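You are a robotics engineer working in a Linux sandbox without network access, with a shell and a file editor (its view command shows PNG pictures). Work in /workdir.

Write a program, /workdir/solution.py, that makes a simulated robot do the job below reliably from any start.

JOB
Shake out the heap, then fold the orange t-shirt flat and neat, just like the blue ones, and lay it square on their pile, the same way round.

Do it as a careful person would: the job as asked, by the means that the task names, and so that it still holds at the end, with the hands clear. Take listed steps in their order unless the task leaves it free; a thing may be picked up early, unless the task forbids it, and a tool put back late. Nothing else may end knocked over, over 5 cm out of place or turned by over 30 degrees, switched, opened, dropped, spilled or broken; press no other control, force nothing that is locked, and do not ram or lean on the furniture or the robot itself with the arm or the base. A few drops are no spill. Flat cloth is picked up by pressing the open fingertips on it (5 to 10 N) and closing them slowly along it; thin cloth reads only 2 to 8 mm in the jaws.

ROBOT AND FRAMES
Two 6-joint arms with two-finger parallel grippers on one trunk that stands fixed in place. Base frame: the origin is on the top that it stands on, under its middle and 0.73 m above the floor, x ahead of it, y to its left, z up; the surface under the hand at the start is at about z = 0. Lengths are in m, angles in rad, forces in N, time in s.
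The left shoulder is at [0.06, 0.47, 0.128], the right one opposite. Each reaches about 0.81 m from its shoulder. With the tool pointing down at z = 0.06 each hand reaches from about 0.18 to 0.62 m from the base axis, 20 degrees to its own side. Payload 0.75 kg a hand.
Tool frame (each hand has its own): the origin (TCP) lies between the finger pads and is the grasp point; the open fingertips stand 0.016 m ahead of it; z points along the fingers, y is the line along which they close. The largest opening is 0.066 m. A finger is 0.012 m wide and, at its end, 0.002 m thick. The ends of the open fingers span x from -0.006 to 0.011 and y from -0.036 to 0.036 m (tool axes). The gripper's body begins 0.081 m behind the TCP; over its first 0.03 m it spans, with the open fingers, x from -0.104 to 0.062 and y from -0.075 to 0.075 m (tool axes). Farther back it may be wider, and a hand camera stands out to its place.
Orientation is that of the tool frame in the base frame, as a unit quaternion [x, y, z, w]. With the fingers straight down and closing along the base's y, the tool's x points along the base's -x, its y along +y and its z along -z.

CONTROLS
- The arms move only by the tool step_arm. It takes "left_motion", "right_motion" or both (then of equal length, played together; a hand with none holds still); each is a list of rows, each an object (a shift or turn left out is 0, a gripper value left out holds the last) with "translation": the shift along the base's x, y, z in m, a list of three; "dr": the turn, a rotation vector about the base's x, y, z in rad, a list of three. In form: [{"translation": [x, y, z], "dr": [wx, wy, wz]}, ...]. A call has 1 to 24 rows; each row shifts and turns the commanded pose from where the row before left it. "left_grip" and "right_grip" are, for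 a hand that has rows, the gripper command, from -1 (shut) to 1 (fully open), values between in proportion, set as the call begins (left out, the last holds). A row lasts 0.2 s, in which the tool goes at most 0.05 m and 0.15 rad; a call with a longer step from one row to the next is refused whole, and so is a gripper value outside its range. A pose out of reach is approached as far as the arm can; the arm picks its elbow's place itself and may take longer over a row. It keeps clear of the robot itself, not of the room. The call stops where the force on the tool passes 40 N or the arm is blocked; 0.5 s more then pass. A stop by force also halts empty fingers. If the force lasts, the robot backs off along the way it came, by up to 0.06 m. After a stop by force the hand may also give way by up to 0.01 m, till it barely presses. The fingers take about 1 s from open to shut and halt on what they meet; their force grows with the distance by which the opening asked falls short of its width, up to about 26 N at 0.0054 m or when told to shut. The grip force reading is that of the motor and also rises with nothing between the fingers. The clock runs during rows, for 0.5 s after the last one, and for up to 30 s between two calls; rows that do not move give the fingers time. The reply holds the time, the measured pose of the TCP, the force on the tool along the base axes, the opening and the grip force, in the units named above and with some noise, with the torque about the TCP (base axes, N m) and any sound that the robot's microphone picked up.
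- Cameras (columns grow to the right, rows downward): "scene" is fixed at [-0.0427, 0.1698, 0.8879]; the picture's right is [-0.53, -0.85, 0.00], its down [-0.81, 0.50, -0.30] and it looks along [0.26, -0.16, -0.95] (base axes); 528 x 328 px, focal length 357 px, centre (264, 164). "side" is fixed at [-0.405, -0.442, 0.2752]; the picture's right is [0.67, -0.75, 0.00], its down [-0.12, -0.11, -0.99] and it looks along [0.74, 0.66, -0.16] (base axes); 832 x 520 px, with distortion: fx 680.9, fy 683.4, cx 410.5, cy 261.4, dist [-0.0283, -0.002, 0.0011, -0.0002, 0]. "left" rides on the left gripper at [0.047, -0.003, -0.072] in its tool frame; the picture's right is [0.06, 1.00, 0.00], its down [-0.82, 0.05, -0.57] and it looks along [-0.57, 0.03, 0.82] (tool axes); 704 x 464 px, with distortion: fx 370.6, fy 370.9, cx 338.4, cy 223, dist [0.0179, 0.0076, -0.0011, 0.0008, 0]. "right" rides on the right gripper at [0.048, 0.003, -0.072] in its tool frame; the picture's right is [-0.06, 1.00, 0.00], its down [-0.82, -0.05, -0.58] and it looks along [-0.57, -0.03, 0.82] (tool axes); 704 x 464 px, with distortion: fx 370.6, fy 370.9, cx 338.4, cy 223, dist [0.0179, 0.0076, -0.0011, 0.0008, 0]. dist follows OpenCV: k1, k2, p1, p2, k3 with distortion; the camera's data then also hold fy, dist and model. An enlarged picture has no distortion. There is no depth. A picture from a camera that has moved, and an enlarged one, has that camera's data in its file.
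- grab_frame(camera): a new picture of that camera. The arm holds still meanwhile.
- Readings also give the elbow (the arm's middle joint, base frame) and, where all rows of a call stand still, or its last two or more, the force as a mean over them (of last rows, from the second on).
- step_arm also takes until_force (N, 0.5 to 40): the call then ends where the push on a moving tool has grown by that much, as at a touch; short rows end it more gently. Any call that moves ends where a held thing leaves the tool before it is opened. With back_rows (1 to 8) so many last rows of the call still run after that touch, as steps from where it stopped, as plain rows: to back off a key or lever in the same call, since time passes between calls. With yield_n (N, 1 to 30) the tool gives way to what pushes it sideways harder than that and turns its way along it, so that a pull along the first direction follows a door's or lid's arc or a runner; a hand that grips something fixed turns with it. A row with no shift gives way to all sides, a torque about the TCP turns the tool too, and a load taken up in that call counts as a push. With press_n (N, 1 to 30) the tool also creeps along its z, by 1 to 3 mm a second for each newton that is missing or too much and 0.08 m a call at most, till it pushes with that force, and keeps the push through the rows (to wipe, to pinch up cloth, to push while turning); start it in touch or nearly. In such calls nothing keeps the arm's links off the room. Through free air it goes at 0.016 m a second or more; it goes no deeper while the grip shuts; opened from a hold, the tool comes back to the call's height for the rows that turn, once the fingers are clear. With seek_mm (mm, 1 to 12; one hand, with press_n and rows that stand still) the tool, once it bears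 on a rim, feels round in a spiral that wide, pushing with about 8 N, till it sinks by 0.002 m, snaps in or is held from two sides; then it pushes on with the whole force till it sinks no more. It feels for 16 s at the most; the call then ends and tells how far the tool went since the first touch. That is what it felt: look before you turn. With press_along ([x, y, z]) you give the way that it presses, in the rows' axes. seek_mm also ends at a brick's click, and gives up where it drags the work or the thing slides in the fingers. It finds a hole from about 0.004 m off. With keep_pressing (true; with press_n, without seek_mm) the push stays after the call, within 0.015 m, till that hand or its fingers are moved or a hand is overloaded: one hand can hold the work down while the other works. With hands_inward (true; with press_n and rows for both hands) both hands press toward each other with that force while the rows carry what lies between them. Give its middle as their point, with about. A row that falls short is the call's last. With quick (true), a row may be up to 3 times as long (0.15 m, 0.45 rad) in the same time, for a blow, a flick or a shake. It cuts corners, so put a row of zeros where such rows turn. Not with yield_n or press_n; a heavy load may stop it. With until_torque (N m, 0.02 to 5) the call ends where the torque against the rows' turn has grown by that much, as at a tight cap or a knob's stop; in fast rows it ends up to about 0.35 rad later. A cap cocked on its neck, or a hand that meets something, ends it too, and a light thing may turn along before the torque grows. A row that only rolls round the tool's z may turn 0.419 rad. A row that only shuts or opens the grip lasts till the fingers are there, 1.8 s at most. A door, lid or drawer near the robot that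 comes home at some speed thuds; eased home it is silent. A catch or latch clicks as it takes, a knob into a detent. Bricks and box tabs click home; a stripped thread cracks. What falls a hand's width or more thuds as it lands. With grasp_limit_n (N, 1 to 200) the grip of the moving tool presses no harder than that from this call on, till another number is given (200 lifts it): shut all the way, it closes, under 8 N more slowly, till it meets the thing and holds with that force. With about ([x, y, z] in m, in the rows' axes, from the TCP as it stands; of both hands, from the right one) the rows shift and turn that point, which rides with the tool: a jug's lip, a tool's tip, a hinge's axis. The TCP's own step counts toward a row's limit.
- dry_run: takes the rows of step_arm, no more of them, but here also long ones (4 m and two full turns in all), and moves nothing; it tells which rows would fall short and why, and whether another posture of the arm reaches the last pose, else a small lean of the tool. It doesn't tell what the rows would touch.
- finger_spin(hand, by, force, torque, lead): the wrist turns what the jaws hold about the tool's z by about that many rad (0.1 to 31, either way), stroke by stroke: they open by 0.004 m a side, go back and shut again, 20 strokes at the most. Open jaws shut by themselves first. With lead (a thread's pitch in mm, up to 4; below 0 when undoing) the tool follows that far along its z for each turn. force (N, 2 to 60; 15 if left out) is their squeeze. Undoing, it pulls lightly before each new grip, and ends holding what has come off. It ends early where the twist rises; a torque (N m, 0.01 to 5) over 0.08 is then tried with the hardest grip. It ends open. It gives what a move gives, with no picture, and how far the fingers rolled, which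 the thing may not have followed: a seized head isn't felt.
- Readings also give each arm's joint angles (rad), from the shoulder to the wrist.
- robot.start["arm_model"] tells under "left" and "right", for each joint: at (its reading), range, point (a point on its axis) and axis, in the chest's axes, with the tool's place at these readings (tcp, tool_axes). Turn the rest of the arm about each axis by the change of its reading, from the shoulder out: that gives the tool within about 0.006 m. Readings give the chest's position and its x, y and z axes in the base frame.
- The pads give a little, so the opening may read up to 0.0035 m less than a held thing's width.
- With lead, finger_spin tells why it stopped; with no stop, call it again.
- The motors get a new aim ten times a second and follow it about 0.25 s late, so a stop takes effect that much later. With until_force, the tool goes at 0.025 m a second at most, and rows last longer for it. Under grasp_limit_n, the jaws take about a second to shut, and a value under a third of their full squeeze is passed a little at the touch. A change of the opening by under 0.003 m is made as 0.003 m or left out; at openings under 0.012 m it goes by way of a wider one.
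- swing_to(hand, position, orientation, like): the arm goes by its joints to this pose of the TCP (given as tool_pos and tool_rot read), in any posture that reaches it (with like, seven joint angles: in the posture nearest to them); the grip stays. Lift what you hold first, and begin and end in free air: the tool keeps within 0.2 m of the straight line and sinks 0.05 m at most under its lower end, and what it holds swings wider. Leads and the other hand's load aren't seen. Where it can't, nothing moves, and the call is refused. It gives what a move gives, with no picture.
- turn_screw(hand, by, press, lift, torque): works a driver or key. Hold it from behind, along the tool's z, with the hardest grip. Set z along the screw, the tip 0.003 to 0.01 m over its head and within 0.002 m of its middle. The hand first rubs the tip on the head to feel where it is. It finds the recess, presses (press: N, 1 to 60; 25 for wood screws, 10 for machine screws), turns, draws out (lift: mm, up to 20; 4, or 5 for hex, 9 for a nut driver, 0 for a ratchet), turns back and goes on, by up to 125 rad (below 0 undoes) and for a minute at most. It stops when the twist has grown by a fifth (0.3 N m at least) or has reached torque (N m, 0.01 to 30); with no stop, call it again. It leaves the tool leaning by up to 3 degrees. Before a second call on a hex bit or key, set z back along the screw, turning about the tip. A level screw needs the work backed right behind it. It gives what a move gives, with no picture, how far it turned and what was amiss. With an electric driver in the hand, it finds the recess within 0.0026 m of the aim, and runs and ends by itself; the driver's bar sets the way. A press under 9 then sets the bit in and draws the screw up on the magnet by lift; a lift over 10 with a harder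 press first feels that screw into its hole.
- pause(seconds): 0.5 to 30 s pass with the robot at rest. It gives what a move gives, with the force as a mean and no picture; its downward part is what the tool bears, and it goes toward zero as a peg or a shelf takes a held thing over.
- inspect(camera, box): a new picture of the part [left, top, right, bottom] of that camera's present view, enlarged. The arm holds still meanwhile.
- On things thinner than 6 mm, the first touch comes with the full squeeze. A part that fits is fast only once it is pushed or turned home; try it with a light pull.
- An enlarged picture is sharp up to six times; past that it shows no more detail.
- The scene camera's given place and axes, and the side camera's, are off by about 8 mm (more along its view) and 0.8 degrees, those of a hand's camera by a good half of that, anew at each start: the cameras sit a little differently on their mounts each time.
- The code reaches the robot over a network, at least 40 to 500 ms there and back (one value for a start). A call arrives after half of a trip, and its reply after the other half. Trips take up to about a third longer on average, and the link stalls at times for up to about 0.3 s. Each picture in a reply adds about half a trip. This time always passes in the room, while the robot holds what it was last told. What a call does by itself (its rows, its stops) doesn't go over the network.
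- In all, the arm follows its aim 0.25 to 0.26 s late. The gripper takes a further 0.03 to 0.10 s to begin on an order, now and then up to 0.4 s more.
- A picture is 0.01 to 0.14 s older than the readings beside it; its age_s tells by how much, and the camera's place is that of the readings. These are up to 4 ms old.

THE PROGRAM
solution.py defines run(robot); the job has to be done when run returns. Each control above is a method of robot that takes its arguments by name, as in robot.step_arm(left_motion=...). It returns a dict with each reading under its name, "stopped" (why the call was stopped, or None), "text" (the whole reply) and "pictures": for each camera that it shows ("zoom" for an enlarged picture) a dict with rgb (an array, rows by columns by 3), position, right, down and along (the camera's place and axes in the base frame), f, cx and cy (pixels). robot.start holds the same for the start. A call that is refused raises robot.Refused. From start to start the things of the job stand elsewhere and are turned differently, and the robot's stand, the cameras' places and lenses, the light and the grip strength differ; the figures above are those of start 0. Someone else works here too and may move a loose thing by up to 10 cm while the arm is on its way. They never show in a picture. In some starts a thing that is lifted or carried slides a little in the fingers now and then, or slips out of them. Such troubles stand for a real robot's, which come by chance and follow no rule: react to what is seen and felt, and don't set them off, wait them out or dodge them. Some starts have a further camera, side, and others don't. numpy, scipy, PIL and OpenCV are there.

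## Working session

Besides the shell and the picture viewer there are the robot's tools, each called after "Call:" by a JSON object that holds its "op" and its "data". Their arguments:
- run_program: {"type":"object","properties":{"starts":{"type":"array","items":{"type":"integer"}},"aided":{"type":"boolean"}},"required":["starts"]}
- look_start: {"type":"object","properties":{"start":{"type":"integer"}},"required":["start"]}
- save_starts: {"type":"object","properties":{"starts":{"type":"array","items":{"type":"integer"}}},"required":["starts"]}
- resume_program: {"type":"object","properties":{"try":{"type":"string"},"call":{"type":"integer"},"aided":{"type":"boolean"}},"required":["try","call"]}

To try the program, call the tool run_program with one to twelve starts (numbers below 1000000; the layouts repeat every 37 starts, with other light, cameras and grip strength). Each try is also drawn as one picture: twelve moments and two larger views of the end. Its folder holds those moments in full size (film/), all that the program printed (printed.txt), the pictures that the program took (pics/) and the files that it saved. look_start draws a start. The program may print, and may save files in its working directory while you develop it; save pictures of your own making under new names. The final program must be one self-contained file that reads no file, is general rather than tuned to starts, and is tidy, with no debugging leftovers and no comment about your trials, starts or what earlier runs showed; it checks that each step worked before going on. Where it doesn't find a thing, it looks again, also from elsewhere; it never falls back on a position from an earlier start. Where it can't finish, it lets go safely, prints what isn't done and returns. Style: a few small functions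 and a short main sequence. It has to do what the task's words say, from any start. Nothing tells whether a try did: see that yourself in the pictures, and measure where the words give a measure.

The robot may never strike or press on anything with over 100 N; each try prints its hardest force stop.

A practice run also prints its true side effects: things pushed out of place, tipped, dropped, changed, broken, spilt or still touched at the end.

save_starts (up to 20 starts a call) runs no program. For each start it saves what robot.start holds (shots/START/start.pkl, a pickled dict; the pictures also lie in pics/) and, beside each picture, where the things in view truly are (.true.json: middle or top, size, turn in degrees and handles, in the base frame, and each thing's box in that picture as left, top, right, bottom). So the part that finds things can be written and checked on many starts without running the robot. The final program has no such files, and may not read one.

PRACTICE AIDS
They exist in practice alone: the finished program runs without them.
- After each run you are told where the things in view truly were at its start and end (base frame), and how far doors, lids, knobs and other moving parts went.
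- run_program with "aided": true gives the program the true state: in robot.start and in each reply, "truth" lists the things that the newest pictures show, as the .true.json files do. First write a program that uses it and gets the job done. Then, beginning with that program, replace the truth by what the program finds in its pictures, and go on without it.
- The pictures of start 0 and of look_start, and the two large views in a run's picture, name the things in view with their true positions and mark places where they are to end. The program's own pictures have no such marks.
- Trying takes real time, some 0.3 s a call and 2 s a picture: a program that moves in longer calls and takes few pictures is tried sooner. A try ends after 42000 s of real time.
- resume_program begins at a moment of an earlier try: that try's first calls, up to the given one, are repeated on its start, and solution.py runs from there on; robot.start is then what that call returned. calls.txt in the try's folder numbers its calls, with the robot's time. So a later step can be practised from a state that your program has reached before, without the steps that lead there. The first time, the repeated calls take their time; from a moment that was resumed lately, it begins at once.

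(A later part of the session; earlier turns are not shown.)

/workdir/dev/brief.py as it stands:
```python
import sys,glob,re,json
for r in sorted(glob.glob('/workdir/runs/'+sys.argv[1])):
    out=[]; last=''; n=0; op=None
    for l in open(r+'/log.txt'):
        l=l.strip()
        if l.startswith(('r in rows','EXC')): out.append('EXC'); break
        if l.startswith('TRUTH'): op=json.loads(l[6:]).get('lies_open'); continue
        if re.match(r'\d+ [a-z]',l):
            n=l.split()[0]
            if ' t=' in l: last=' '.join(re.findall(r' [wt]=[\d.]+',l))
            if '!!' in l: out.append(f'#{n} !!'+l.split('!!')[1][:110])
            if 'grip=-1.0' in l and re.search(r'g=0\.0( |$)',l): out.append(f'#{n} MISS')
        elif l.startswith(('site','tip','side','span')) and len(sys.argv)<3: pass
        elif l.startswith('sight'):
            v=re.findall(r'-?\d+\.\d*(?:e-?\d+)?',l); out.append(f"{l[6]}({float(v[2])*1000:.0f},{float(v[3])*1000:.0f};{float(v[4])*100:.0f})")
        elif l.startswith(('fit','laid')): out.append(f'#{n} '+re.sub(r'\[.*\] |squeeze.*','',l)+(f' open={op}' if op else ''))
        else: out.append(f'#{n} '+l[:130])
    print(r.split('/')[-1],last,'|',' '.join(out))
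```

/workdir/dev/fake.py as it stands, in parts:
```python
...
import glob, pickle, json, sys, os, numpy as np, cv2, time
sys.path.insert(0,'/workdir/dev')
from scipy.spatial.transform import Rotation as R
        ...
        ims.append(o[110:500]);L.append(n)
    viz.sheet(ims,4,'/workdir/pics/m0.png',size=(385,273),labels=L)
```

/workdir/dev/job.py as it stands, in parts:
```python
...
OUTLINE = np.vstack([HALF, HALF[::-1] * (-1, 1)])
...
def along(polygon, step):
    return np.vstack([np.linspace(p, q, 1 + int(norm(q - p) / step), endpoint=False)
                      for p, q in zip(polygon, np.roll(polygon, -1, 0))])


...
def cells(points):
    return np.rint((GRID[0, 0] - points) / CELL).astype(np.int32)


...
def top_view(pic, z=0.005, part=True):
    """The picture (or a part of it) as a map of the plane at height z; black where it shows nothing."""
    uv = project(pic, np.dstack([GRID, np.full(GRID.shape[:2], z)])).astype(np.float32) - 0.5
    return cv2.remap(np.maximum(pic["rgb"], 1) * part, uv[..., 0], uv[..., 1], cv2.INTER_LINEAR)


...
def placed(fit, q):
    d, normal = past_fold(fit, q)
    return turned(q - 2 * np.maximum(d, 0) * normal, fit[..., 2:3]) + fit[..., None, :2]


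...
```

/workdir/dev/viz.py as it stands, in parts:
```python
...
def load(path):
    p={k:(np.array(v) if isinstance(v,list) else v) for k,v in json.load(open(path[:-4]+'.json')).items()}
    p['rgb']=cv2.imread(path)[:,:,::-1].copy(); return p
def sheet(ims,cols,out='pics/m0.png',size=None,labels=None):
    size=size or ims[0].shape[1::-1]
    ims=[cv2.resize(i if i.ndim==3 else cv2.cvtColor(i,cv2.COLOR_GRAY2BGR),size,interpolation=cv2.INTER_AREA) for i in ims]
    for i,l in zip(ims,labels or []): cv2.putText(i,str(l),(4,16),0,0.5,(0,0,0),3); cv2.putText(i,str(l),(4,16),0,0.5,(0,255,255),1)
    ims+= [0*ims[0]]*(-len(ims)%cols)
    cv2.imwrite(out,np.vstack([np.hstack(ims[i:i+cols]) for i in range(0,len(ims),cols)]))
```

Call:
{"op": "run_program", "data": {"starts": [3,6,16,22,0,1,2,7,8,10,5,15], "aided": true}}

```text
start 3: the program ran to its end; ended at 216 s after 104 calls; force stops 0; side effects: gl tee is still touched; picture: runs/040_start3/film.png
truly, at the start (base frame, m): orange t-shirt middle [0.208, -0.038, 0.036], its own corners (two of the hem, then the upper outer ends) [[0.257, -0.096, 0.002], [0.188, -0.05, 0.002], [0.271, 0.049, 0.001], [0.192, -0.134, 0.001]], the middle of its top edge [0.184, 0.07, 0.001], 17% lying open; folded blue t-shirt middle [0.555, 0.255, 0.043], turned 45.0 degrees; folded blue t-shirt middle [0.555, 0.267, 0.022], turned 43.0 degrees; guest laundry board middle [0.561, 0.256, 0.007], turned 44.0 degrees
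truly, at the end (base frame, m): orange t-shirt middle [0.486, -0.004, 0.342], its own corners (two of the hem, then the upper outer ends) [[0.482, 0.26, 0.196], [0.489, 0.22, 0.521], [0.505, -0.153, 0.582], [0.459, -0.103, 0.072]], the middle of its top edge [0.441, -0.179, 0.335], 14% lying open
truly, parts that move: airer winch crank turns from 0 (shut) to 1440 (open) degrees: 0 at the start, 0 to 0 on the way, 0 at the end

start 6: the program ran to its end; ended at 216 s after 96 calls; force stops 0; side effects: gl tee is still touched; picture: runs/040_start6/film.png
truly, at the start (base frame, m): orange t-shirt middle [0.215, -0.026, 0.036], its own corners (two of the hem, then the upper outer ends) [[0.132, -0.009, 0.004], [0.213, 0.061, 0.001], [0.27, -0.013, 0.009], [0.229, -0.051, 0.001]], the middle of its top edge [0.261, -0.056, 0.015], 15% lying open; folded blue t-shirt middle [0.557, 0.228, 0.043], turned 43.0 degrees; folded blue t-shirt middle [0.558, 0.242, 0.022], turned 40.0 degrees; guest laundry board middle [0.563, 0.229, 0.007], turned 42.0 degrees
truly, at the end (base frame, m): orange t-shirt middle [0.208, -0.086, 0.027], its own corners (two of the hem, then the upper outer ends) [[0.202, -0.047, 0.011], [0.25, -0.011, 0.002], [0.162, 0.074, 0.014], [0.236, -0.298, 0.117]], the middle of its top edge [0.283, -0.084, 0.023], 31% lying open; folded blue t-shirt middle [0.557, 0.228, 0.043], turned 43.0 degrees; folded blue t-shirt middle [0.558, 0.242, 0.022], turned 40.0 degrees; guest laundry board middle [0.563, 0.229, 0.007], turned 42.0 degrees
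truly, parts that move: airer winch crank turns from 0 (shut) to 1440 (open) degrees: 0 at the start, 0 to 0 on the way, 0 at the end

start 16: the program ran to its end; ended at 216 s after 104 calls; force stops 0; side effects: gl tee is still touched; picture: runs/040_start16/film.png
truly, at the start (base frame, m): orange t-shirt middle [0.215, -0.026, 0.036], its own corners (two of the hem, then the upper outer ends) [[0.132, -0.009, 0.004], [0.213, 0.061, 0.001], [0.27, -0.013, 0.009], [0.229, -0.051, 0.001]], the middle of its top edge [0.261, -0.056, 0.015], 15% lying open; folded blue t-shirt middle [0.546, 0.241, 0.043], turned 53.0 degrees; folded blue t-shirt middle [0.537, 0.252, 0.022], turned 50.0 degrees; guest laundry board middle [0.552, 0.243, 0.007], turned 51.0 degrees
truly, at the end (base frame, m): orange t-shirt middle [0.451, 0.007, 0.322], its own corners (two of the hem, then the upper outer ends) [[0.439, -0.183, 0.119], [0.401, 0.138, 0.098], [0.458, 0.27, 0.429], [0.474, -0.211, 0.418]], the middle of its top edge [0.484, 0.032, 0.303], 22% lying open; folded blue t-shirt middle [0.546, 0.241, 0.043], turned 53.0 degrees; folded blue t-shirt middle [0.537, 0.252, 0.022], turned 50.0 degrees
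truly, parts that move: airer winch crank turns from 0 (shut) to 1440 (open) degrees: 0 at the start, 0 to 0 on the way, 0 at the end

start 22: the program ran to its end; ended at 215 s after 93 calls; force stops 0; side effects: gl tee is still touched; picture: runs/040_start22/film.png
truly, at the start (base frame, m): orange t-shirt middle [0.224, -0.044, 0.036], its own corners (two of the hem, then the upper outer ends) [[0.306, -0.062, 0.004], [0.225, -0.132, 0.001], [0.169, -0.058, 0.009], [0.21, -0.02, 0.001]], the middle of its top edge [0.177, -0.015, 0.015], 15% lying open; folded blue t-shirt middle [0.549, 0.246, 0.043], turned 44.0 degrees; folded blue t-shirt middle [0.549, 0.259, 0.022], turned 41.0 degrees; guest laundry board middle [0.555, 0.247, 0.007], turned 42.0 degrees
truly, at the end (base frame, m): orange t-shirt middle [0.447, 0.01, 0.298], its own corners (two of the hem, then the upper outer ends) [[0.399, 0.226, 0.495], [0.384, 0.232, 0.177], [0.499, -0.036, 0.025], [0.447, -0.134, 0.535]], the middle of its top edge [0.46, -0.191, 0.256], 16% lying open
truly, parts that move: airer winch crank turns from 0 (shut) to 1440 (open) degrees: 0 at the start, 0 to 0 on the way, 0 at the end

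start 0: the program ran to its end; ended at 217 s after 93 calls; force stops 1, the hardest at 73 N; side effects: gl tee is still touched; picture: runs/040_start0/film.png
truly, at the start (base frame, m): orange t-shirt middle [0.138, -0.108, 0.036], its own corners (two of the hem, then the upper outer ends) [[0.186, -0.167, 0.002], [0.117, -0.121, 0.002], [0.201, -0.022, 0.001], [0.121, -0.205, 0.001]], the middle of its top edge [0.114, -0.001, 0.001], 17% lying open; folded blue t-shirt middle [0.492, 0.158, 0.043], turned 62.0 degrees; folded blue t-shirt middle [0.481, 0.166, 0.022], turned 59.0 degrees; guest laundry board middle [0.498, 0.161, 0.007], turned 60.0 degrees
truly, at the end (base frame, m): orange t-shirt middle [0.192, -0.029, 0.007], its own corners (two of the hem, then the upper outer ends) [[-0.01, -0.201, 0.014], [0.265, -0.292, 0.002], [0.419, -0.035, 0.001], [0.009, 0.165, 0.03]], the middle of its top edge [0.217, 0.036, 0.002], 76% lying open; airer winch crank middle [-0.155, 0.127, 0.426], turned to 0.0 degrees (shut 0.0, open 1440.0)
truly, parts that move: airer winch crank turns from 0 (shut) to 1440 (open) degrees: 0 at the start, 0 to 0 on the way, 0 at the end

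start 1: the program ran to its end; ended at 216 s after 109 calls; force stops 0; side effects: gl tee is still touched; picture: runs/040_start1/film.png
truly, at the start (base frame, m): orange t-shirt middle [0.138, -0.108, 0.036], its own corners (two of the hem, then the upper outer ends) [[0.186, -0.167, 0.002], [0.117, -0.121, 0.002], [0.201, -0.022, 0.001], [0.121, -0.205, 0.001]], the middle of its top edge [0.114, -0.001, 0.001], 17% lying open; folded blue t-shirt middle [0.481, 0.167, 0.043], turned 47.0 degrees; folded blue t-shirt middle [0.479, 0.179, 0.022], turned 44.0 degrees; guest laundry board middle [0.487, 0.169, 0.007], turned 45.0 degrees
truly, at the end (base frame, m): orange t-shirt middle [0.169, -0.056, 0.008], its own corners (two of the hem, then the upper outer ends) [[0.229, 0.179, 0.002], [0.036, 0.176, 0.029], [-0.015, -0.158, 0.042], [0.444, -0.152, 0.005]], the middle of its top edge [0.183, -0.272, 0.002], 85% lying open; airer winch crank middle [-0.155, 0.127, 0.426], turned to 0.0 degrees (shut 0.0, open 1440.0)
truly, parts that move: airer winch crank turns from 0 (shut) to 1440 (open) degrees: 0 at the start, 0 to 0 on the way, 0 at the end

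start 2: the program ran to its end; ended at 216 s after 94 calls; force stops 0; side effects: gl tee is still touched; picture: runs/040_start2/film.png
truly, at the start (base frame, m): orange t-shirt middle [0.23, -0.033, 0.036], its own corners (two of the hem, then the upper outer ends) [[0.182, 0.025, 0.002], [0.25, -0.021, 0.002], [0.167, -0.12, 0.001], [0.247, 0.064, 0.001]], the middle of its top edge [0.254, -0.141, 0.001], 18% lying open; folded blue t-shirt middle [0.554, 0.258, 0.043], turned 28.0 degrees; folded blue t-shirt middle [0.557, 0.271, 0.022], turned 25.0 degrees; guest laundry board middle [0.56, 0.258, 0.007], turned 27.0 degrees
truly, at the end (base frame, m): orange t-shirt middle [0.227, 0.028, 0.007], its own corners (two of the hem, then the upper outer ends) [[0.291, 0.306, 0.003], [0.018, 0.199, 0.016], [0.068, -0.156, 0.016], [0.458, 0.023, 0.001]], the middle of its top edge [0.244, -0.048, 0.002], 78% lying open; guest laundry board middle [0.56, 0.258, 0.007], turned 27.0 degrees; folded blue t-shirt middle [0.554, 0.258, 0.043], turned 28.0 degrees; folded blue t-shirt middle [0.557, 0.271, 0.022], turned 25.0 degrees
truly, parts that move: airer winch crank turns from 0 (shut) to 1440 (open) degrees: 0 at the start, 0 to 0 on the way, 0 at the end

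start 7: the program ran to its end; ended at 217 s after 99 calls; force stops 0; side effects: gl tee is still touched; picture: runs/040_start7/film.png
truly, at the start (base frame, m): orange t-shirt middle [0.215, -0.026, 0.036], its own corners (two of the hem, then the upper outer ends) [[0.132, -0.009, 0.004], [0.213, 0.061, 0.001], [0.27, -0.013, 0.009], [0.229, -0.051, 0.001]], the middle of its top edge [0.261, -0.056, 0.015], 15% lying open; folded blue t-shirt middle [0.554, 0.253, 0.043], turned 49.0 degrees; folded blue t-shirt middle [0.549, 0.265, 0.022], turned 46.0 degrees; guest laundry board middle [0.559, 0.255, 0.007], turned 47.0 degrees
truly, at the end (base frame, m): orange t-shirt middle [0.209, 0.031, 0.007], its own corners (two of the hem, then the upper outer ends) [[0.018, -0.167, 0.036], [0.308, -0.243, 0.002], [0.482, 0.065, 0.001], [0.039, 0.2, 0.025]], the middle of its top edge [0.256, 0.232, 0.011], 89% lying open; airer winch crank middle [-0.084, 0.197, 0.426], turned to 0.0 degrees (shut 0.0, open 1440.0)
truly, parts that move: airer winch crank turns from 0 (shut) to 1440 (open) degrees: 0 at the start, 0 to 0 on the way, 0 at the end

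start 8: the program ran to its end; ended at 216 s after 102 calls; force stops 0; side effects: gl tee is still touched; picture: runs/040_start8/film.png
truly, at the start (base frame, m): orange t-shirt middle [0.215, -0.026, 0.036], its own corners (two of the hem, then the upper outer ends) [[0.132, -0.009, 0.004], [0.213, 0.061, 0.001], [0.27, -0.013, 0.009], [0.229, -0.051, 0.001]], the middle of its top edge [0.261, -0.056, 0.015], 15% lying open; folded blue t-shirt middle [0.56, 0.239, 0.043], turned 46.0 degrees; folded blue t-shirt middle [0.558, 0.251, 0.022], turned 44.0 degrees; guest laundry board middle [0.566, 0.24, 0.007], turned 45.0 degrees
truly, at the end (base frame, m): orange t-shirt middle [0.195, 0.023, 0.01], its own corners (two of the hem, then the upper outer ends) [[0.013, -0.177, 0.031], [0.292, -0.242, 0.002], [0.432, 0.065, 0.001], [0.016, 0.165, 0.034]], the middle of its top edge [0.233, 0.09, 0.01], 74% lying open; airer winch crank middle [-0.084, 0.197, 0.426], turned to 0.0 degrees (shut 0.0, open 1440.0)
truly, parts that move: airer winch crank turns from 0 (shut) to 1440 (open) degrees: 0 at the start, 0 to 0 on the way, 0 at the end

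start 10: the program ran to its end; ended at 219 s after 92 calls; force stops 0; side effects: gl tee is still touched; picture: runs/040_start10/film.png
truly, at the start (base frame, m): orange t-shirt middle [0.23, -0.033, 0.036], its own corners (two of the hem, then the upper outer ends) [[0.182, 0.025, 0.002], [0.25, -0.021, 0.002], [0.167, -0.12, 0.001], [0.247, 0.064, 0.001]], the middle of its top edge [0.254, -0.141, 0.001], 18% lying open; folded blue t-shirt middle [0.573, 0.246, 0.043], turned 22.0 degrees; folded blue t-shirt middle [0.573, 0.255, 0.022], turned 19.0 degrees; guest laundry board middle [0.578, 0.245, 0.007], turned 21.0 degrees; airer winch crank middle [-0.084, 0.197, 0.426], turned to 0.0 degrees (shut 0.0, open 1440.0)
truly, at the end (base frame, m): orange t-shirt middle [0.214, 0.061, 0.005], its own corners (two of the hem, then the upper outer ends) [[0.3, -0.204, 0.001], [0.063, -0.137, 0.013], [0.064, 0.182, 0.011], [0.468, 0.103, 0.001]], the middle of its top edge [0.269, 0.271, 0.002], 89% lying open; guest laundry board middle [0.578, 0.245, 0.007], turned 21.0 degrees; folded blue t-shirt middle [0.573, 0.246, 0.043], turned 22.0 degrees; folded blue t-shirt middle [0.573, 0.255, 0.022], turned 19.0 degrees
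truly, parts that move: airer winch crank turns from 0 (shut) to 1440 (open) degrees: 0 at the start, 0 to 0 on the way, 0 at the end

start 5: the program ran to its end; ended at 217 s after 112 calls; force stops 0; side effects: gl tee is still touched; picture: runs/040_start5/film.png
truly, at the start (base frame, m): orange t-shirt middle [0.23, -0.033, 0.036], its own corners (two of the hem, then the upper outer ends) [[0.182, 0.025, 0.002], [0.25, -0.021, 0.002], [0.167, -0.12, 0.001], [0.247, 0.064, 0.001]], the middle of its top edge [0.254, -0.141, 0.001], 18% lying open; folded blue t-shirt middle [0.555, 0.254, 0.043], turned 34.0 degrees; folded blue t-shirt middle [0.56, 0.27, 0.022], turned 32.0 degrees; guest laundry board middle [0.561, 0.254, 0.007], turned 33.0 degrees
truly, at the end (base frame, m): orange t-shirt middle [0.199, -0.077, 0.028], its own corners (two of the hem, then the upper outer ends) [[0.251, -0.291, 0.081], [0.262, -0.142, 0.002], [0.181, 0.13, 0.01], [0.254, -0.047, 0.001]], the middle of its top edge [0.146, 0.002, 0.001], 32% lying open; folded blue t-shirt middle [0.555, 0.254, 0.043], turned 34.0 degrees; folded blue t-shirt middle [0.56, 0.27, 0.022], turned 32.0 degrees; guest laundry board middle [0.561, 0.254, 0.007], turned 33.0 degrees; airer winch crank middle [-0.084, 0.197, 0.426], turned to 0.0 degrees (shut 0.0, open 1440.0)
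truly, parts that move: airer winch crank turns from 0 (shut) to 1440 (open) degrees: 0 at the start, 0 to 0 on the way, 0 at the end

start 15: the program ran to its end; ended at 219 s after 114 calls; force stops 0; side effects: gl tee is still touched; picture: runs/040_start15/film.png
truly, at the start (base frame, m): orange t-shirt middle [0.23, -0.033, 0.036], its own corners (two of the hem, then the upper outer ends) [[0.182, 0.025, 0.002], [0.25, -0.021, 0.002], [0.167, -0.12, 0.001], [0.247, 0.064, 0.001]], the middle of its top edge [0.254, -0.141, 0.001], 18% lying open; folded blue t-shirt middle [0.564, 0.241, 0.043], turned 56.0 degrees; folded blue t-shirt middle [0.553, 0.25, 0.022], turned 54.0 degrees; guest laundry board middle [0.569, 0.244, 0.007], turned 55.0 degrees
truly, at the end (base frame, m): orange t-shirt middle [0.154, -0.039, 0.011], its own corners (two of the hem, then the upper outer ends) [[0.019, 0.222, 0.041], [0.329, 0.204, 0.005], [0.4, -0.17, 0.001], [-0.008, -0.182, 0.02]], the middle of its top edge [0.135, -0.248, 0.002], 86% lying open; airer winch crank middle [-0.084, 0.197, 0.426], turned to 0.0 degrees (shut 0.0, open 1440.0)
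truly, parts that move: airer winch crank turns from 0 (shut) to 1440 (open) degrees: 0 at the start, 0 to 0 on the way, 0 at the end
```

```bash
cd /workdir; dev/keep 040; sed -i "s/|squeeze\.\*//" dev/brief.py; python3 dev/brief.py '040*' | sed -E 's/ [lr]\([-0-9,;]+\)//g' | cut -c1-1500
```

```text
67M	keep
040_start0  w=3412  t=216.1 | #26 fit 0.23 area 0.134 open=0.75 #35 laid 0.16 s 0.13 short 0.01 print True apart [0.335 0.353 0.345] open=0.85 #39 laid 0.18 s 0.0 short 0.015 print True apart [0.335 0.353 0.346] open=0.85 #43 laid 1.14 s -0.15 short 0.027 print True apart [0.335 0.353 0.349] open=0.76 #44 stretch 0.01 0.364 #45 stretch 0.02 0.38 #46 stretch 0 0.353 #49 fit 1.29 area 0.136 open=0.74 #53 !! stopped in row 12 (right hand): the force on the tool passed its limit at 73 N (the readings are from after t #59 laid 0.78 s -0.15 short 0.022 print False apart [0.347 0.353 0.351] open=0.78 #63 laid 0.1 s 0.0 short 0.017 print False apart [0.347 0.353 0.35 ] open=0.83 #67 laid 0.16 s 0.13 short 0.005 print False apart [0.347 0.353 0.349] open=0.85 #70 fit 0.14 area 0.16 open=0.86 #79 laid 1.51 s 0.13 short 0.009 print True apart [0.341 0.353 0.35 ] open=0.8 #83 laid 1.71 s 0.0 short 0.065 print True apart [0.341 0.353 0.351] open=0.76 #87 laid 1.71 s -0.15 short 0.022 print True apart [0.341 0.353 0.356] open=0.75 #90 fit 0.93 area 0.14 open=0.76 EXC
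040_start1  w=3479  t=216.1 | #26 fit 0.14 area 0.132 open=0.72 #31 MISS #40 laid 1.51 s 0.13 short 0.061 print True apart [0.306 0.347 0.344] open=0.74 #44 laid 1.47 s 0.0 short 0.049 print True apart [0.306 0.347 0.347] open=0.73 #48 laid 1.08 s -0.15 short 0.042 print True apart [0.306 0.347 0.352] open=0.72 #49 stretch 0.01 0.366 #50 stretch 0.02 0.381 #51 stretch 0 0.355 #54 fit 1.89 area 0.127 open=0.69 #92 fit 0.61 area 0.122 open=0.66 #101 laid 2.54 s -0.15 short 0.039 print True apart [0.352 0.353 0.36 ] open=0.72 #105 laid 1.2 s 0.0 short 0.037 print True apart [0.352 0.353 0.36 ] open=0.8 #109 laid 1.4 s 0.13 short 0.038 print True apart [0.352 0.353 0.356] open=0.85 EXC
040_start10  w=3408  t=218.6 | #26 fit 1.99 area 0.08 open=0.45 #44 fit 0.42 area 0.119 open=0.67 #53 laid 0.61 s 0.13 short 0.044 print True apart [0.312 0.352 0.347] open=0.8 #57 laid 0.83 s 0.0 short 0.034 print True apart [0.312 0.352 0.351] open=0.81 #61 laid 0.56 s -0.15 short 0.043 print True apart [0.312 0.352 0.355] open=0.83 #62 stretch 0.01 0.371 #63 stretch 0.02 0.386 #64 stretch 0 0.36 #67 fit 0.72 area 0.149 open=0.83 #76 laid 0.88 s -0.15 short 0.04 print False apart [0.333 0.353 0.354] open=0.76 #80 laid 0.39 s 0.0 short 0.047 print False apart [0.333 0.353 0.352] open=0.86 #84 laid 0.24 s 0.13 short 0.039 print False apart [0.333 0.353 0.35 ] open=0.88 #87 fit 0.21 area 0.161 open=0.89 EXC
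040_start15  w=3542  t=218.5 | #26 fit 1.84 area 0.071 open=0.4 #44 fit 0.29 area 0.121 open=0.68 #53 laid 0.5 s 0.13 short 0.01 print False apart [0.304 0.345 0.342] open=0.82 #57 laid 0.4 s 0.0 short 0.007 print False apart [0.304 0.345 0.342] open=0.8 #61 laid 0.71 s -0.15 short 0.001 print False apart [0.304 0.345 0.345] open=0.74 #62 stretch 0.01 0.364 #63 stretch 0.02 0.382 #64 stretch 0 0.352 #67 fit 1.05 area 0.133 open=0.74 #72 MISS #77 MISS #82 MISS #85 fit 0.79 area 0.135 open=0.75 #94 laid 0.05 s -0.15 short 0.001 print True apart [0.317 0.353 0.354] open=0.75 #98 laid 0.14 s 0.0 short 0.005 print True apart [0.317 0.353 0.354] open=0.71 #102 laid 0.21 s 0.13 short 0.005 print True apart [0.317 0.353 0.354] open=0.81 #105 fit 0.76 area 0.121 open=0.81 #114 laid 0.12 s 0.13 short 0.003 print False apart [0.356 0.353 0.355] open=0.86 EXC
040_start16  w=3430  t=215.9 | #26 fit 1.01 area 0.117 open=0.66 #35 laid 0.17 s 0.13 short 0.049 print False apart [0.351 0.353 0.359] open=0.85 #39 laid 0.89 s 0.0 short 0.045 print False apart [0.351 0.353 0.357] open=0.83 #43 laid 1.13 s -0.15 short 0.045 print False apart [0.351 0.353 0.359] open=0.79 #44 stretch 0.01 0.38 #45 stretch 0.02 0.397 #46 stretch 0 0.367 #49 fit 1.28 area 0.141 open=0.77 #58 laid 1.66 s -0.15 short 0.051 print True apart [0.342 0.353 0.358] open=0.64 #62 laid 0.96 s 0.0 short 0.041 print True apart [0.342 0.353 0.358] open=0.76 #66 laid 0.73 s 0.13 short 0.043 print True apart [0.342 0.353 0.359] open=0.78 #69 fit 0.52 area 0.14 open=0.78 #78 laid 0.77 s 0.13 short 0.049 print False apart [0.334 0.353 0.358] open=0.81 #82 laid 0.6 s 0.0 short 0.047 print False apart [0.334 0.353 0.354] open=0.81 #86 laid 1.44 s -0.15 short 0.04 print False apart [0.334 0.353 0.356] open=0.72 #89 fit 2.06 area 0.132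 open=0.73 EXC
040_start2  w=3395  t=215.5 | #26 fit 0.55 area 0.108 open=0.62 #35 laid 0.3 s 0.13 short 0.025 print True apart [0.355 0.353 0.358] open=0.86 #39 laid 0.19 s 0.0 short 0.007 print True apart [0.355 0.353 0.357] open=0.9 #43 laid 0.97 s -0.15 short 0.018 print True apart [0.355 0.353 0.358] open=0.84 #44 stretch 0.01 0.38 #45 stretch 0.02 0.398 #46 stretch 0 0.367 #49 fit 1.07 area 0.145 open=0.83 #58 laid 1.37 s -0.15 short 0.069 print False apart [0.349 0.353 0.356] open=0.65 #62 laid 0.74 s 0.0 short 0.021 print False apart [0.349 0.353 0.357] open=0.77 #66 laid 0.1 s 0.13 short 0.006 print False apart [0.349 0.353 0.356] open=0.84 #69 fit 0.48 area 0.148 open=0.84 #78 laid 1.24 s 0.13 short 0.034 print True apart [0.356 0.353 0.357] open=0.81 #82 laid 1.3 s 0.0 short 0.043 print True apart [0.356 0.353 0.354] open=0.8 #86 laid 1.35 s -0.15 short 0.048 print True apart [0.356 0.353 0.359] open=0.77 #89 fit 2.16 area 0.137 open=0.78 EXC
040_start22  w=3479  t=215.3 | #26 fit 1.19 area 0.127 open=0.7 #35 laid 1.55 s 0.13 short 0.094 print True apart [0.317 0.353 0.347] open=0.67 #39 laid 1.34 s 0.0 short 0.083 print True apart [0.317 0.353 0.347] open=0.69 #43 laid 1.11 s -0.15 short 0.073 print True apart [0.317 0.353 0.348] open=0.71 #44 stretch 0.01 0.368 #45 stretch 0.02 0.383 #46 stretch 0 0.355 #49 fit 1.91 area 0.129 open=0.71 #67 fit 0.36 area 0.112 open=0.62 #76 laid 1.02 s -0.15 short 0.015 print True apart [0.321 0.353 0.356] open=0.78 #80 laid 0.55 s 0.0 short 0.023 print True apart [0.321 0.353 0.354] open=0.8 #84 laid 0.96 s 0.13 short 0.039 print True apart [0.321 0.353 0.354] open=0.78 #87 fit 1.24 area 0.144 open=0.78 EXC
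040_start3  w=3515  t=215.9 | #26 fit 0.64 area 0.12 open=0.67 #35 laid 0.39 s 0.13 short 0.044 print False apart [0.347 0.353 0.357] open=0.89 #39 laid 0.12 s 0.0 short 0.011 print False apart [0.347 0.353 0.353] open=0.9 #43 laid 0.58 s -0.15 short 0.007 print False apart [0.347 0.353 0.349] open=0.87 #44 stretch 0.01 0.373 #45 stretch 0.02 0.39 #46 stretch 0 0.363 #49 fit 0.58 area 0.154 open=0.86 #58 laid 1.82 s -0.15 short 0.063 print True apart [0.338 0.353 0.357] open=0.69 #62 laid 1.55 s 0.0 short 0.054 print True apart [0.338 0.353 0.359] open=0.75 #66 laid 0.14 s 0.13 short 0.003 print True apart [0.338 0.353 0.359] open=0.87 #69 fit 0.23 area 0.156 open=0.88 #78 laid 0.08 s 0.13 short 0.001 print False apart [0.35  0.353 0.358] open=0.93 #82 laid 0.43 s 0.0 short 0.034 print False apart [0.35  0.353 0.357] open=0.92 #86 laid 0.14 s -0.15 short 0.012 print False apart [0.35  0.353 0.36 ] open=0.9 #89 fit 0.36 area 0.163 open=0.91 #98 laid 1.46 s -0.15 short 0.033 print True apart [0.36  0.353 0.358] open=0.77 #102 laid 1.46 s 0.0 short 0.035 print True apart [0.36  0.353 0.357] open=0.81 EXC
040_start5  w=3569  t=216.6 | #26 fit 1.26 area 0.079 open=0.44 #35 laid 0.55 s 0.13 short -0.001 print True apart [0.351 0.353 0.352] open=0.79 #39 laid 0.77 s 0.0 short 0.025 print True apart [0.351 0.353 0.349] open=0.71 #43 laid 0.64 s -0.15 short 0.019 print True apart [0.351 0.353 0.352] open=0.71 #44 stretch 0.01 0.375 #45 stretch 0.02 0.395 #46 stretch 0 0.363 #49 fit 1.5 area 0.097 open=0.72 #54 MISS #59 MISS #64 MISS #67 fit 1.35 area 0.098 open=0.72 #72 MISS #77 MISS #82 MISS #85 fit 1.67 area 0.099 open=0.72 #90 MISS #95 MISS #100 MISS EXC
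040_start6  w=3366  t=216.2 | #26 fit 0.45 area 0.112 open=0.63 #35 laid 0.97 s 0.13 short 0.051 print False apart [0.329 0.353 0.346] open=0.76 #39 laid 0.56 s 0.0 short 0.048 print False apart [0.329 0.353 0.346] open=0.79 #43 laid 1.28 s -0.15 short 0.044 print False apart [0.329 0.353 0.35 ] open=0.75 #44 stretch 0.01 0.368 #45 stretch 0.02 0.381 #46 stretch 0 0.354 #49 fit 1.66 area 0.136 open=0.75 #58 laid 1.29 s -0.15 short 0.047 print True apart [0.331 0.353 0.352] open=0.72 #62 laid 1.01 s 0.0 short 0.031 print True apart [0.331 0.353 0.35 ] open=0.75 #66 laid 0.83 s 0.13 short 0.019 print True apart [0.331 0.353 0.351] open=0.78 #69 fit 1.05 area 0.143 open=0.79 #78 laid 0.93 s 0.13 short 0.021 print False apart [0.331 0.353 0.352] open=0.83 #82 laid 1.58 s 0.0 short 0.021 print False apart [0.331 0.353 0.352] open=0.77 #86 laid 1.63 s -0.15 short 0.025 print False apart [0.331 0.353 0.355] open=0.75 #89 fit 2.48 area 0.136 open=0.75 EXC
040_start7  w=3488  t=217.2 | #26 fit 0.33 area 0.111 open=0.63 #35 laid 0.37 s 0.13 short 0.049 print False apart [0.334 0.353 0.348] open=0.81 #39 laid 0.93 s 0.0 short 0.05 print False apart [0.334 0.353 0.35 ] open=0.77 #43 laid 1.06 s -0.15 short 0.043 print False apart [0.334 0.353 0.352] open=0.73 #44 stretch 0.01 0.368 #45 !! stopped in row 1 (left hand): the held thing left the tool; the commanded pose is now the measured one #45 SETBACK stopped in row 1 (left hand): the held thing left the tool; the commanded pose is now the measured one #47 fit 1.74 area 0.113 open=0.64 #66 fit 0.23 area 0.126 open=0.72 #75 laid 1.64 s -0.15 short 0.035 print False apart [0.323 0.353 0.35 ] open=0.73 #79 laid 1.31 s 0.0 short 0.028 print False apart [0.323 0.353 0.348] open=0.8 #83 laid 0.11 s 0.13 short 0.011 print False apart [0.323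 0.353 0.349] open=0.89 #86 fit 0.1 area 0.16 open=0.89 #95 laid 0.47 s 0.13 short 0.021 print True apart [0.341 0.353 0.348] open=0.88 #99 laid 0.43 s 0.0 short 0.017 print True apart [0.341 0.353 0.348] open=0.89 EXC
040_start8  w=3460  t=215.9 | #26 fit 0.41 area 0.119 open=0.66 #35 laid 0.4 s 0.13 short 0.046 print False apart [0.33  0.353 0.347] open=0.81 #39 laid 0.45 s 0.0 short 0.049 print False apart [0.33  0.353 0.347] open=0.81 #43 laid 0.67 s -0.15 short 0.054 print False apart [0.33  0.353 0.347] open=0.77 #44 stretch 0.01 0.364 #45 stretch 0.02 0.378 #46 stretch 0 0.355 #49 fit 1.36 area 0.137 open=0.75 #58 laid 1.66 s -0.15 short 0.048 print True apart [0.337 0.353 0.355] open=0.68 #62 laid 1.46 s 0.0 short 0.042 print True apart [0.337 0.353 0.351] open=0.8 #66 laid 1.21 s 0.13 short 0.041 print True apart [0.337 0.353 0.352] open=0.82 #69 fit 1.34 area 0.15 open=0.82 #78 laid 0.12 s 0.13 short 0.007 print False apart [0.355 0.353 0.354] open=0.9 #82 laid 1.43 s 0.0 short 0.031 print False apart [0.355 0.353 0.355] open=0.81 #86 laid 1.81 s -0.15 short 0.029 print False apart [0.355 0.353 0.355] open=0.76 #89 fit 1.01 area 0.141 open=0.78 #98 laid 1.62 s -0.15 short 0.049 print True apart [0.331 0.353 0.351] open=0.67 #102 laid 2.01 s 0.0 short 0.046 print True apart [0.331 0.353 0.35 ] open=0.74 EXC
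```

```bash
cd /workdir && cat > dev/fits.py <<'E'
"""fits.py RUNGLOB [width [cols [kinds]]]: each look with its logged fit drawn in, a start to a row"""
import sys,re; sys.path.insert(0,'/workdir/dev')
import viz,glob,json
from job import *
W=int(sys.argv[2]) if len(sys.argv)>2 else 260; cols=int(sys.argv[3]) if len(sys.argv)>3 else 6; kinds=tuple((sys.argv[4] if len(sys.argv)>4 else 'fit,laid').split(','))
ims=[];L=[]
for r in sum([sorted(glob.glob('/workdir/runs/'+g)) for g in sys.argv[1].split(',')],[]):
    pics=[p for p in sorted(glob.glob(r.replace('runs','keep')+'/*_scene.png') or glob.glob(r+'/pics/*_scene.png'))]; lines=open(r+'/log.txt').readlines()
    k=len(pics)-sum('camera=scene' in l and 'grab' in l for l in lines)-1
    for l in lines:
        if 'grab_frame camera=scene' in l: k+=1; n=l.split()[0]
        if l.startswith(kinds):
            o=top_view(viz.load(pics[k]))[:,:,::-1].copy(); m=re.match(r'(fit|laid) (\[.*?\])',l)
            if m:
                for q in cells(placed(np.array(json.loads(m[2])),along(OUTLINE,0.02))): cv2.circle(o,(int(q[1]),int(q[0])),1,(0,255,0),-1)
            ims.append(o[170:470,130:470]); L.append(f"{r.split('start')[1]}#{n} {l.split()[0]} "+(' '.join(l.split(']')[1].split()[:3 if ' s ' in l else 1]) if m else ''))
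    while len(ims)%cols: ims.append(ims[-1]*0); L.append('')
viz.sheet(ims,cols,'/workdir/pics/m0.png',size=(W,W*300//340),labels=L)
E
python3 dev/fits.py '040_start3,040_start16,040_start6,040_start8' 280 6
```

```text
(no output)
```

View /workdir/pics/m0.png

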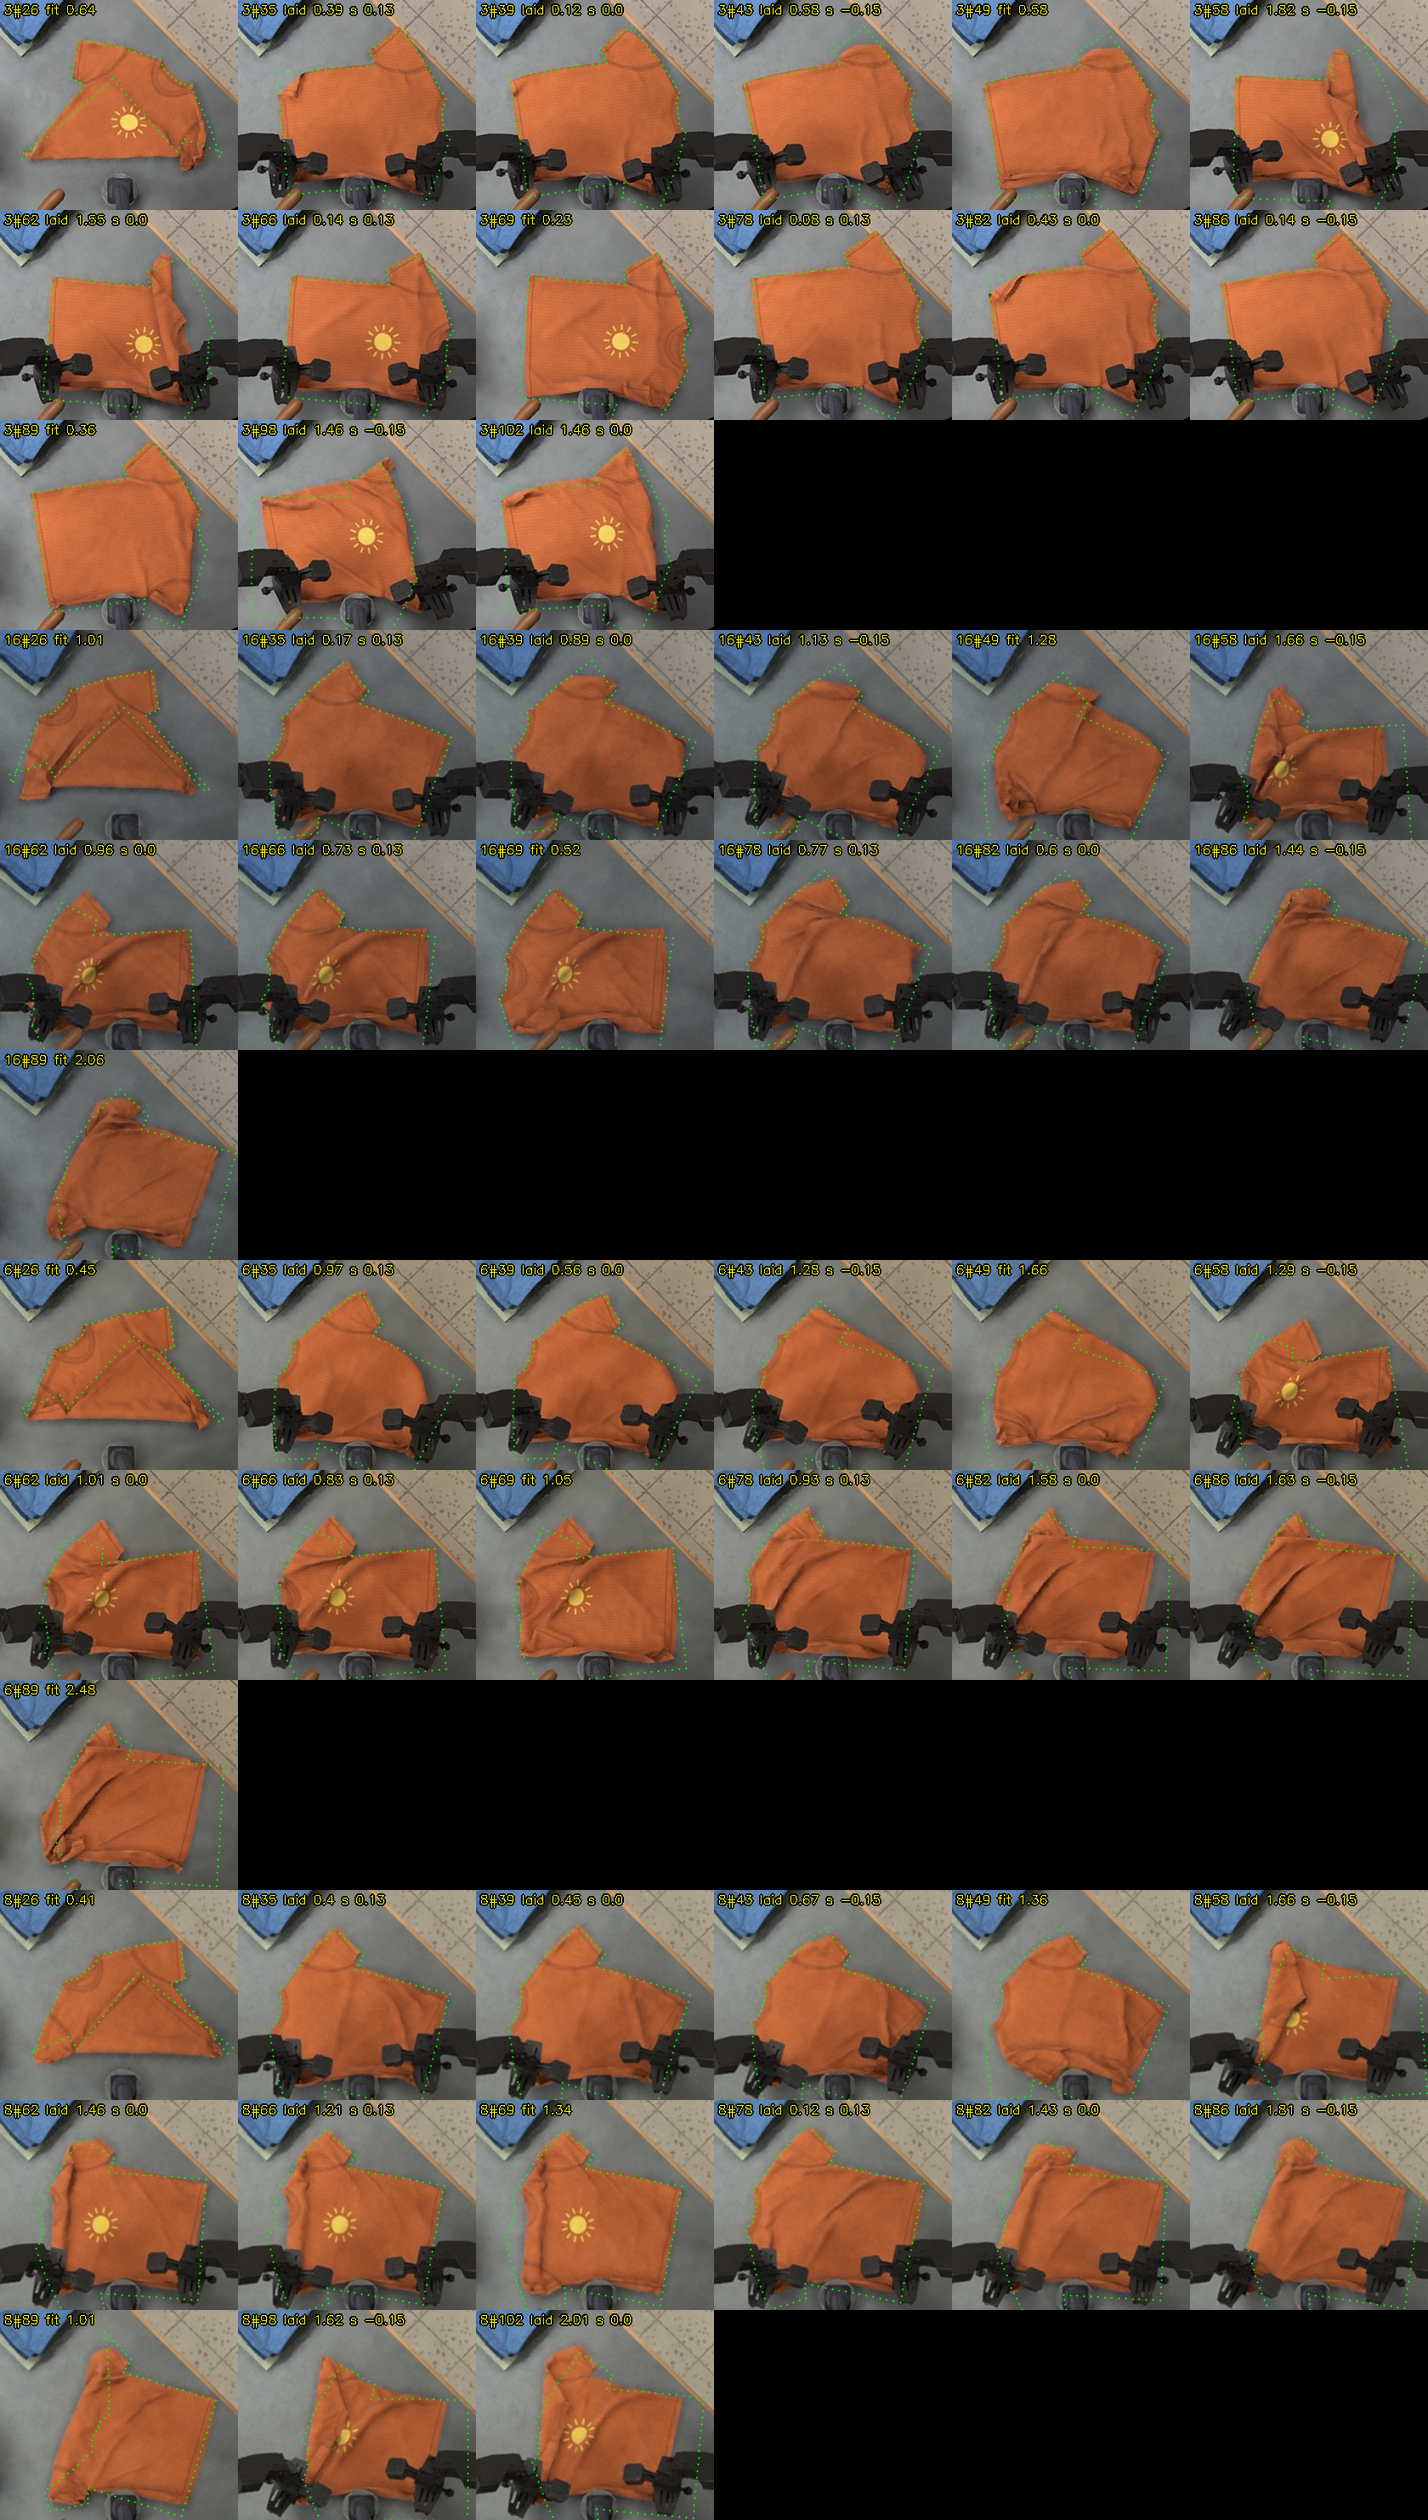

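```bash
cd /workdir && sed -i "s/    while len(ims)%cols: ims.append(ims\[-1\]\*0); L.append('')//" dev/fits.py && python3 dev/fits.py '040_start0,040_start1,040_start2,040_start7' 260 7
```

```text
(no output)
```

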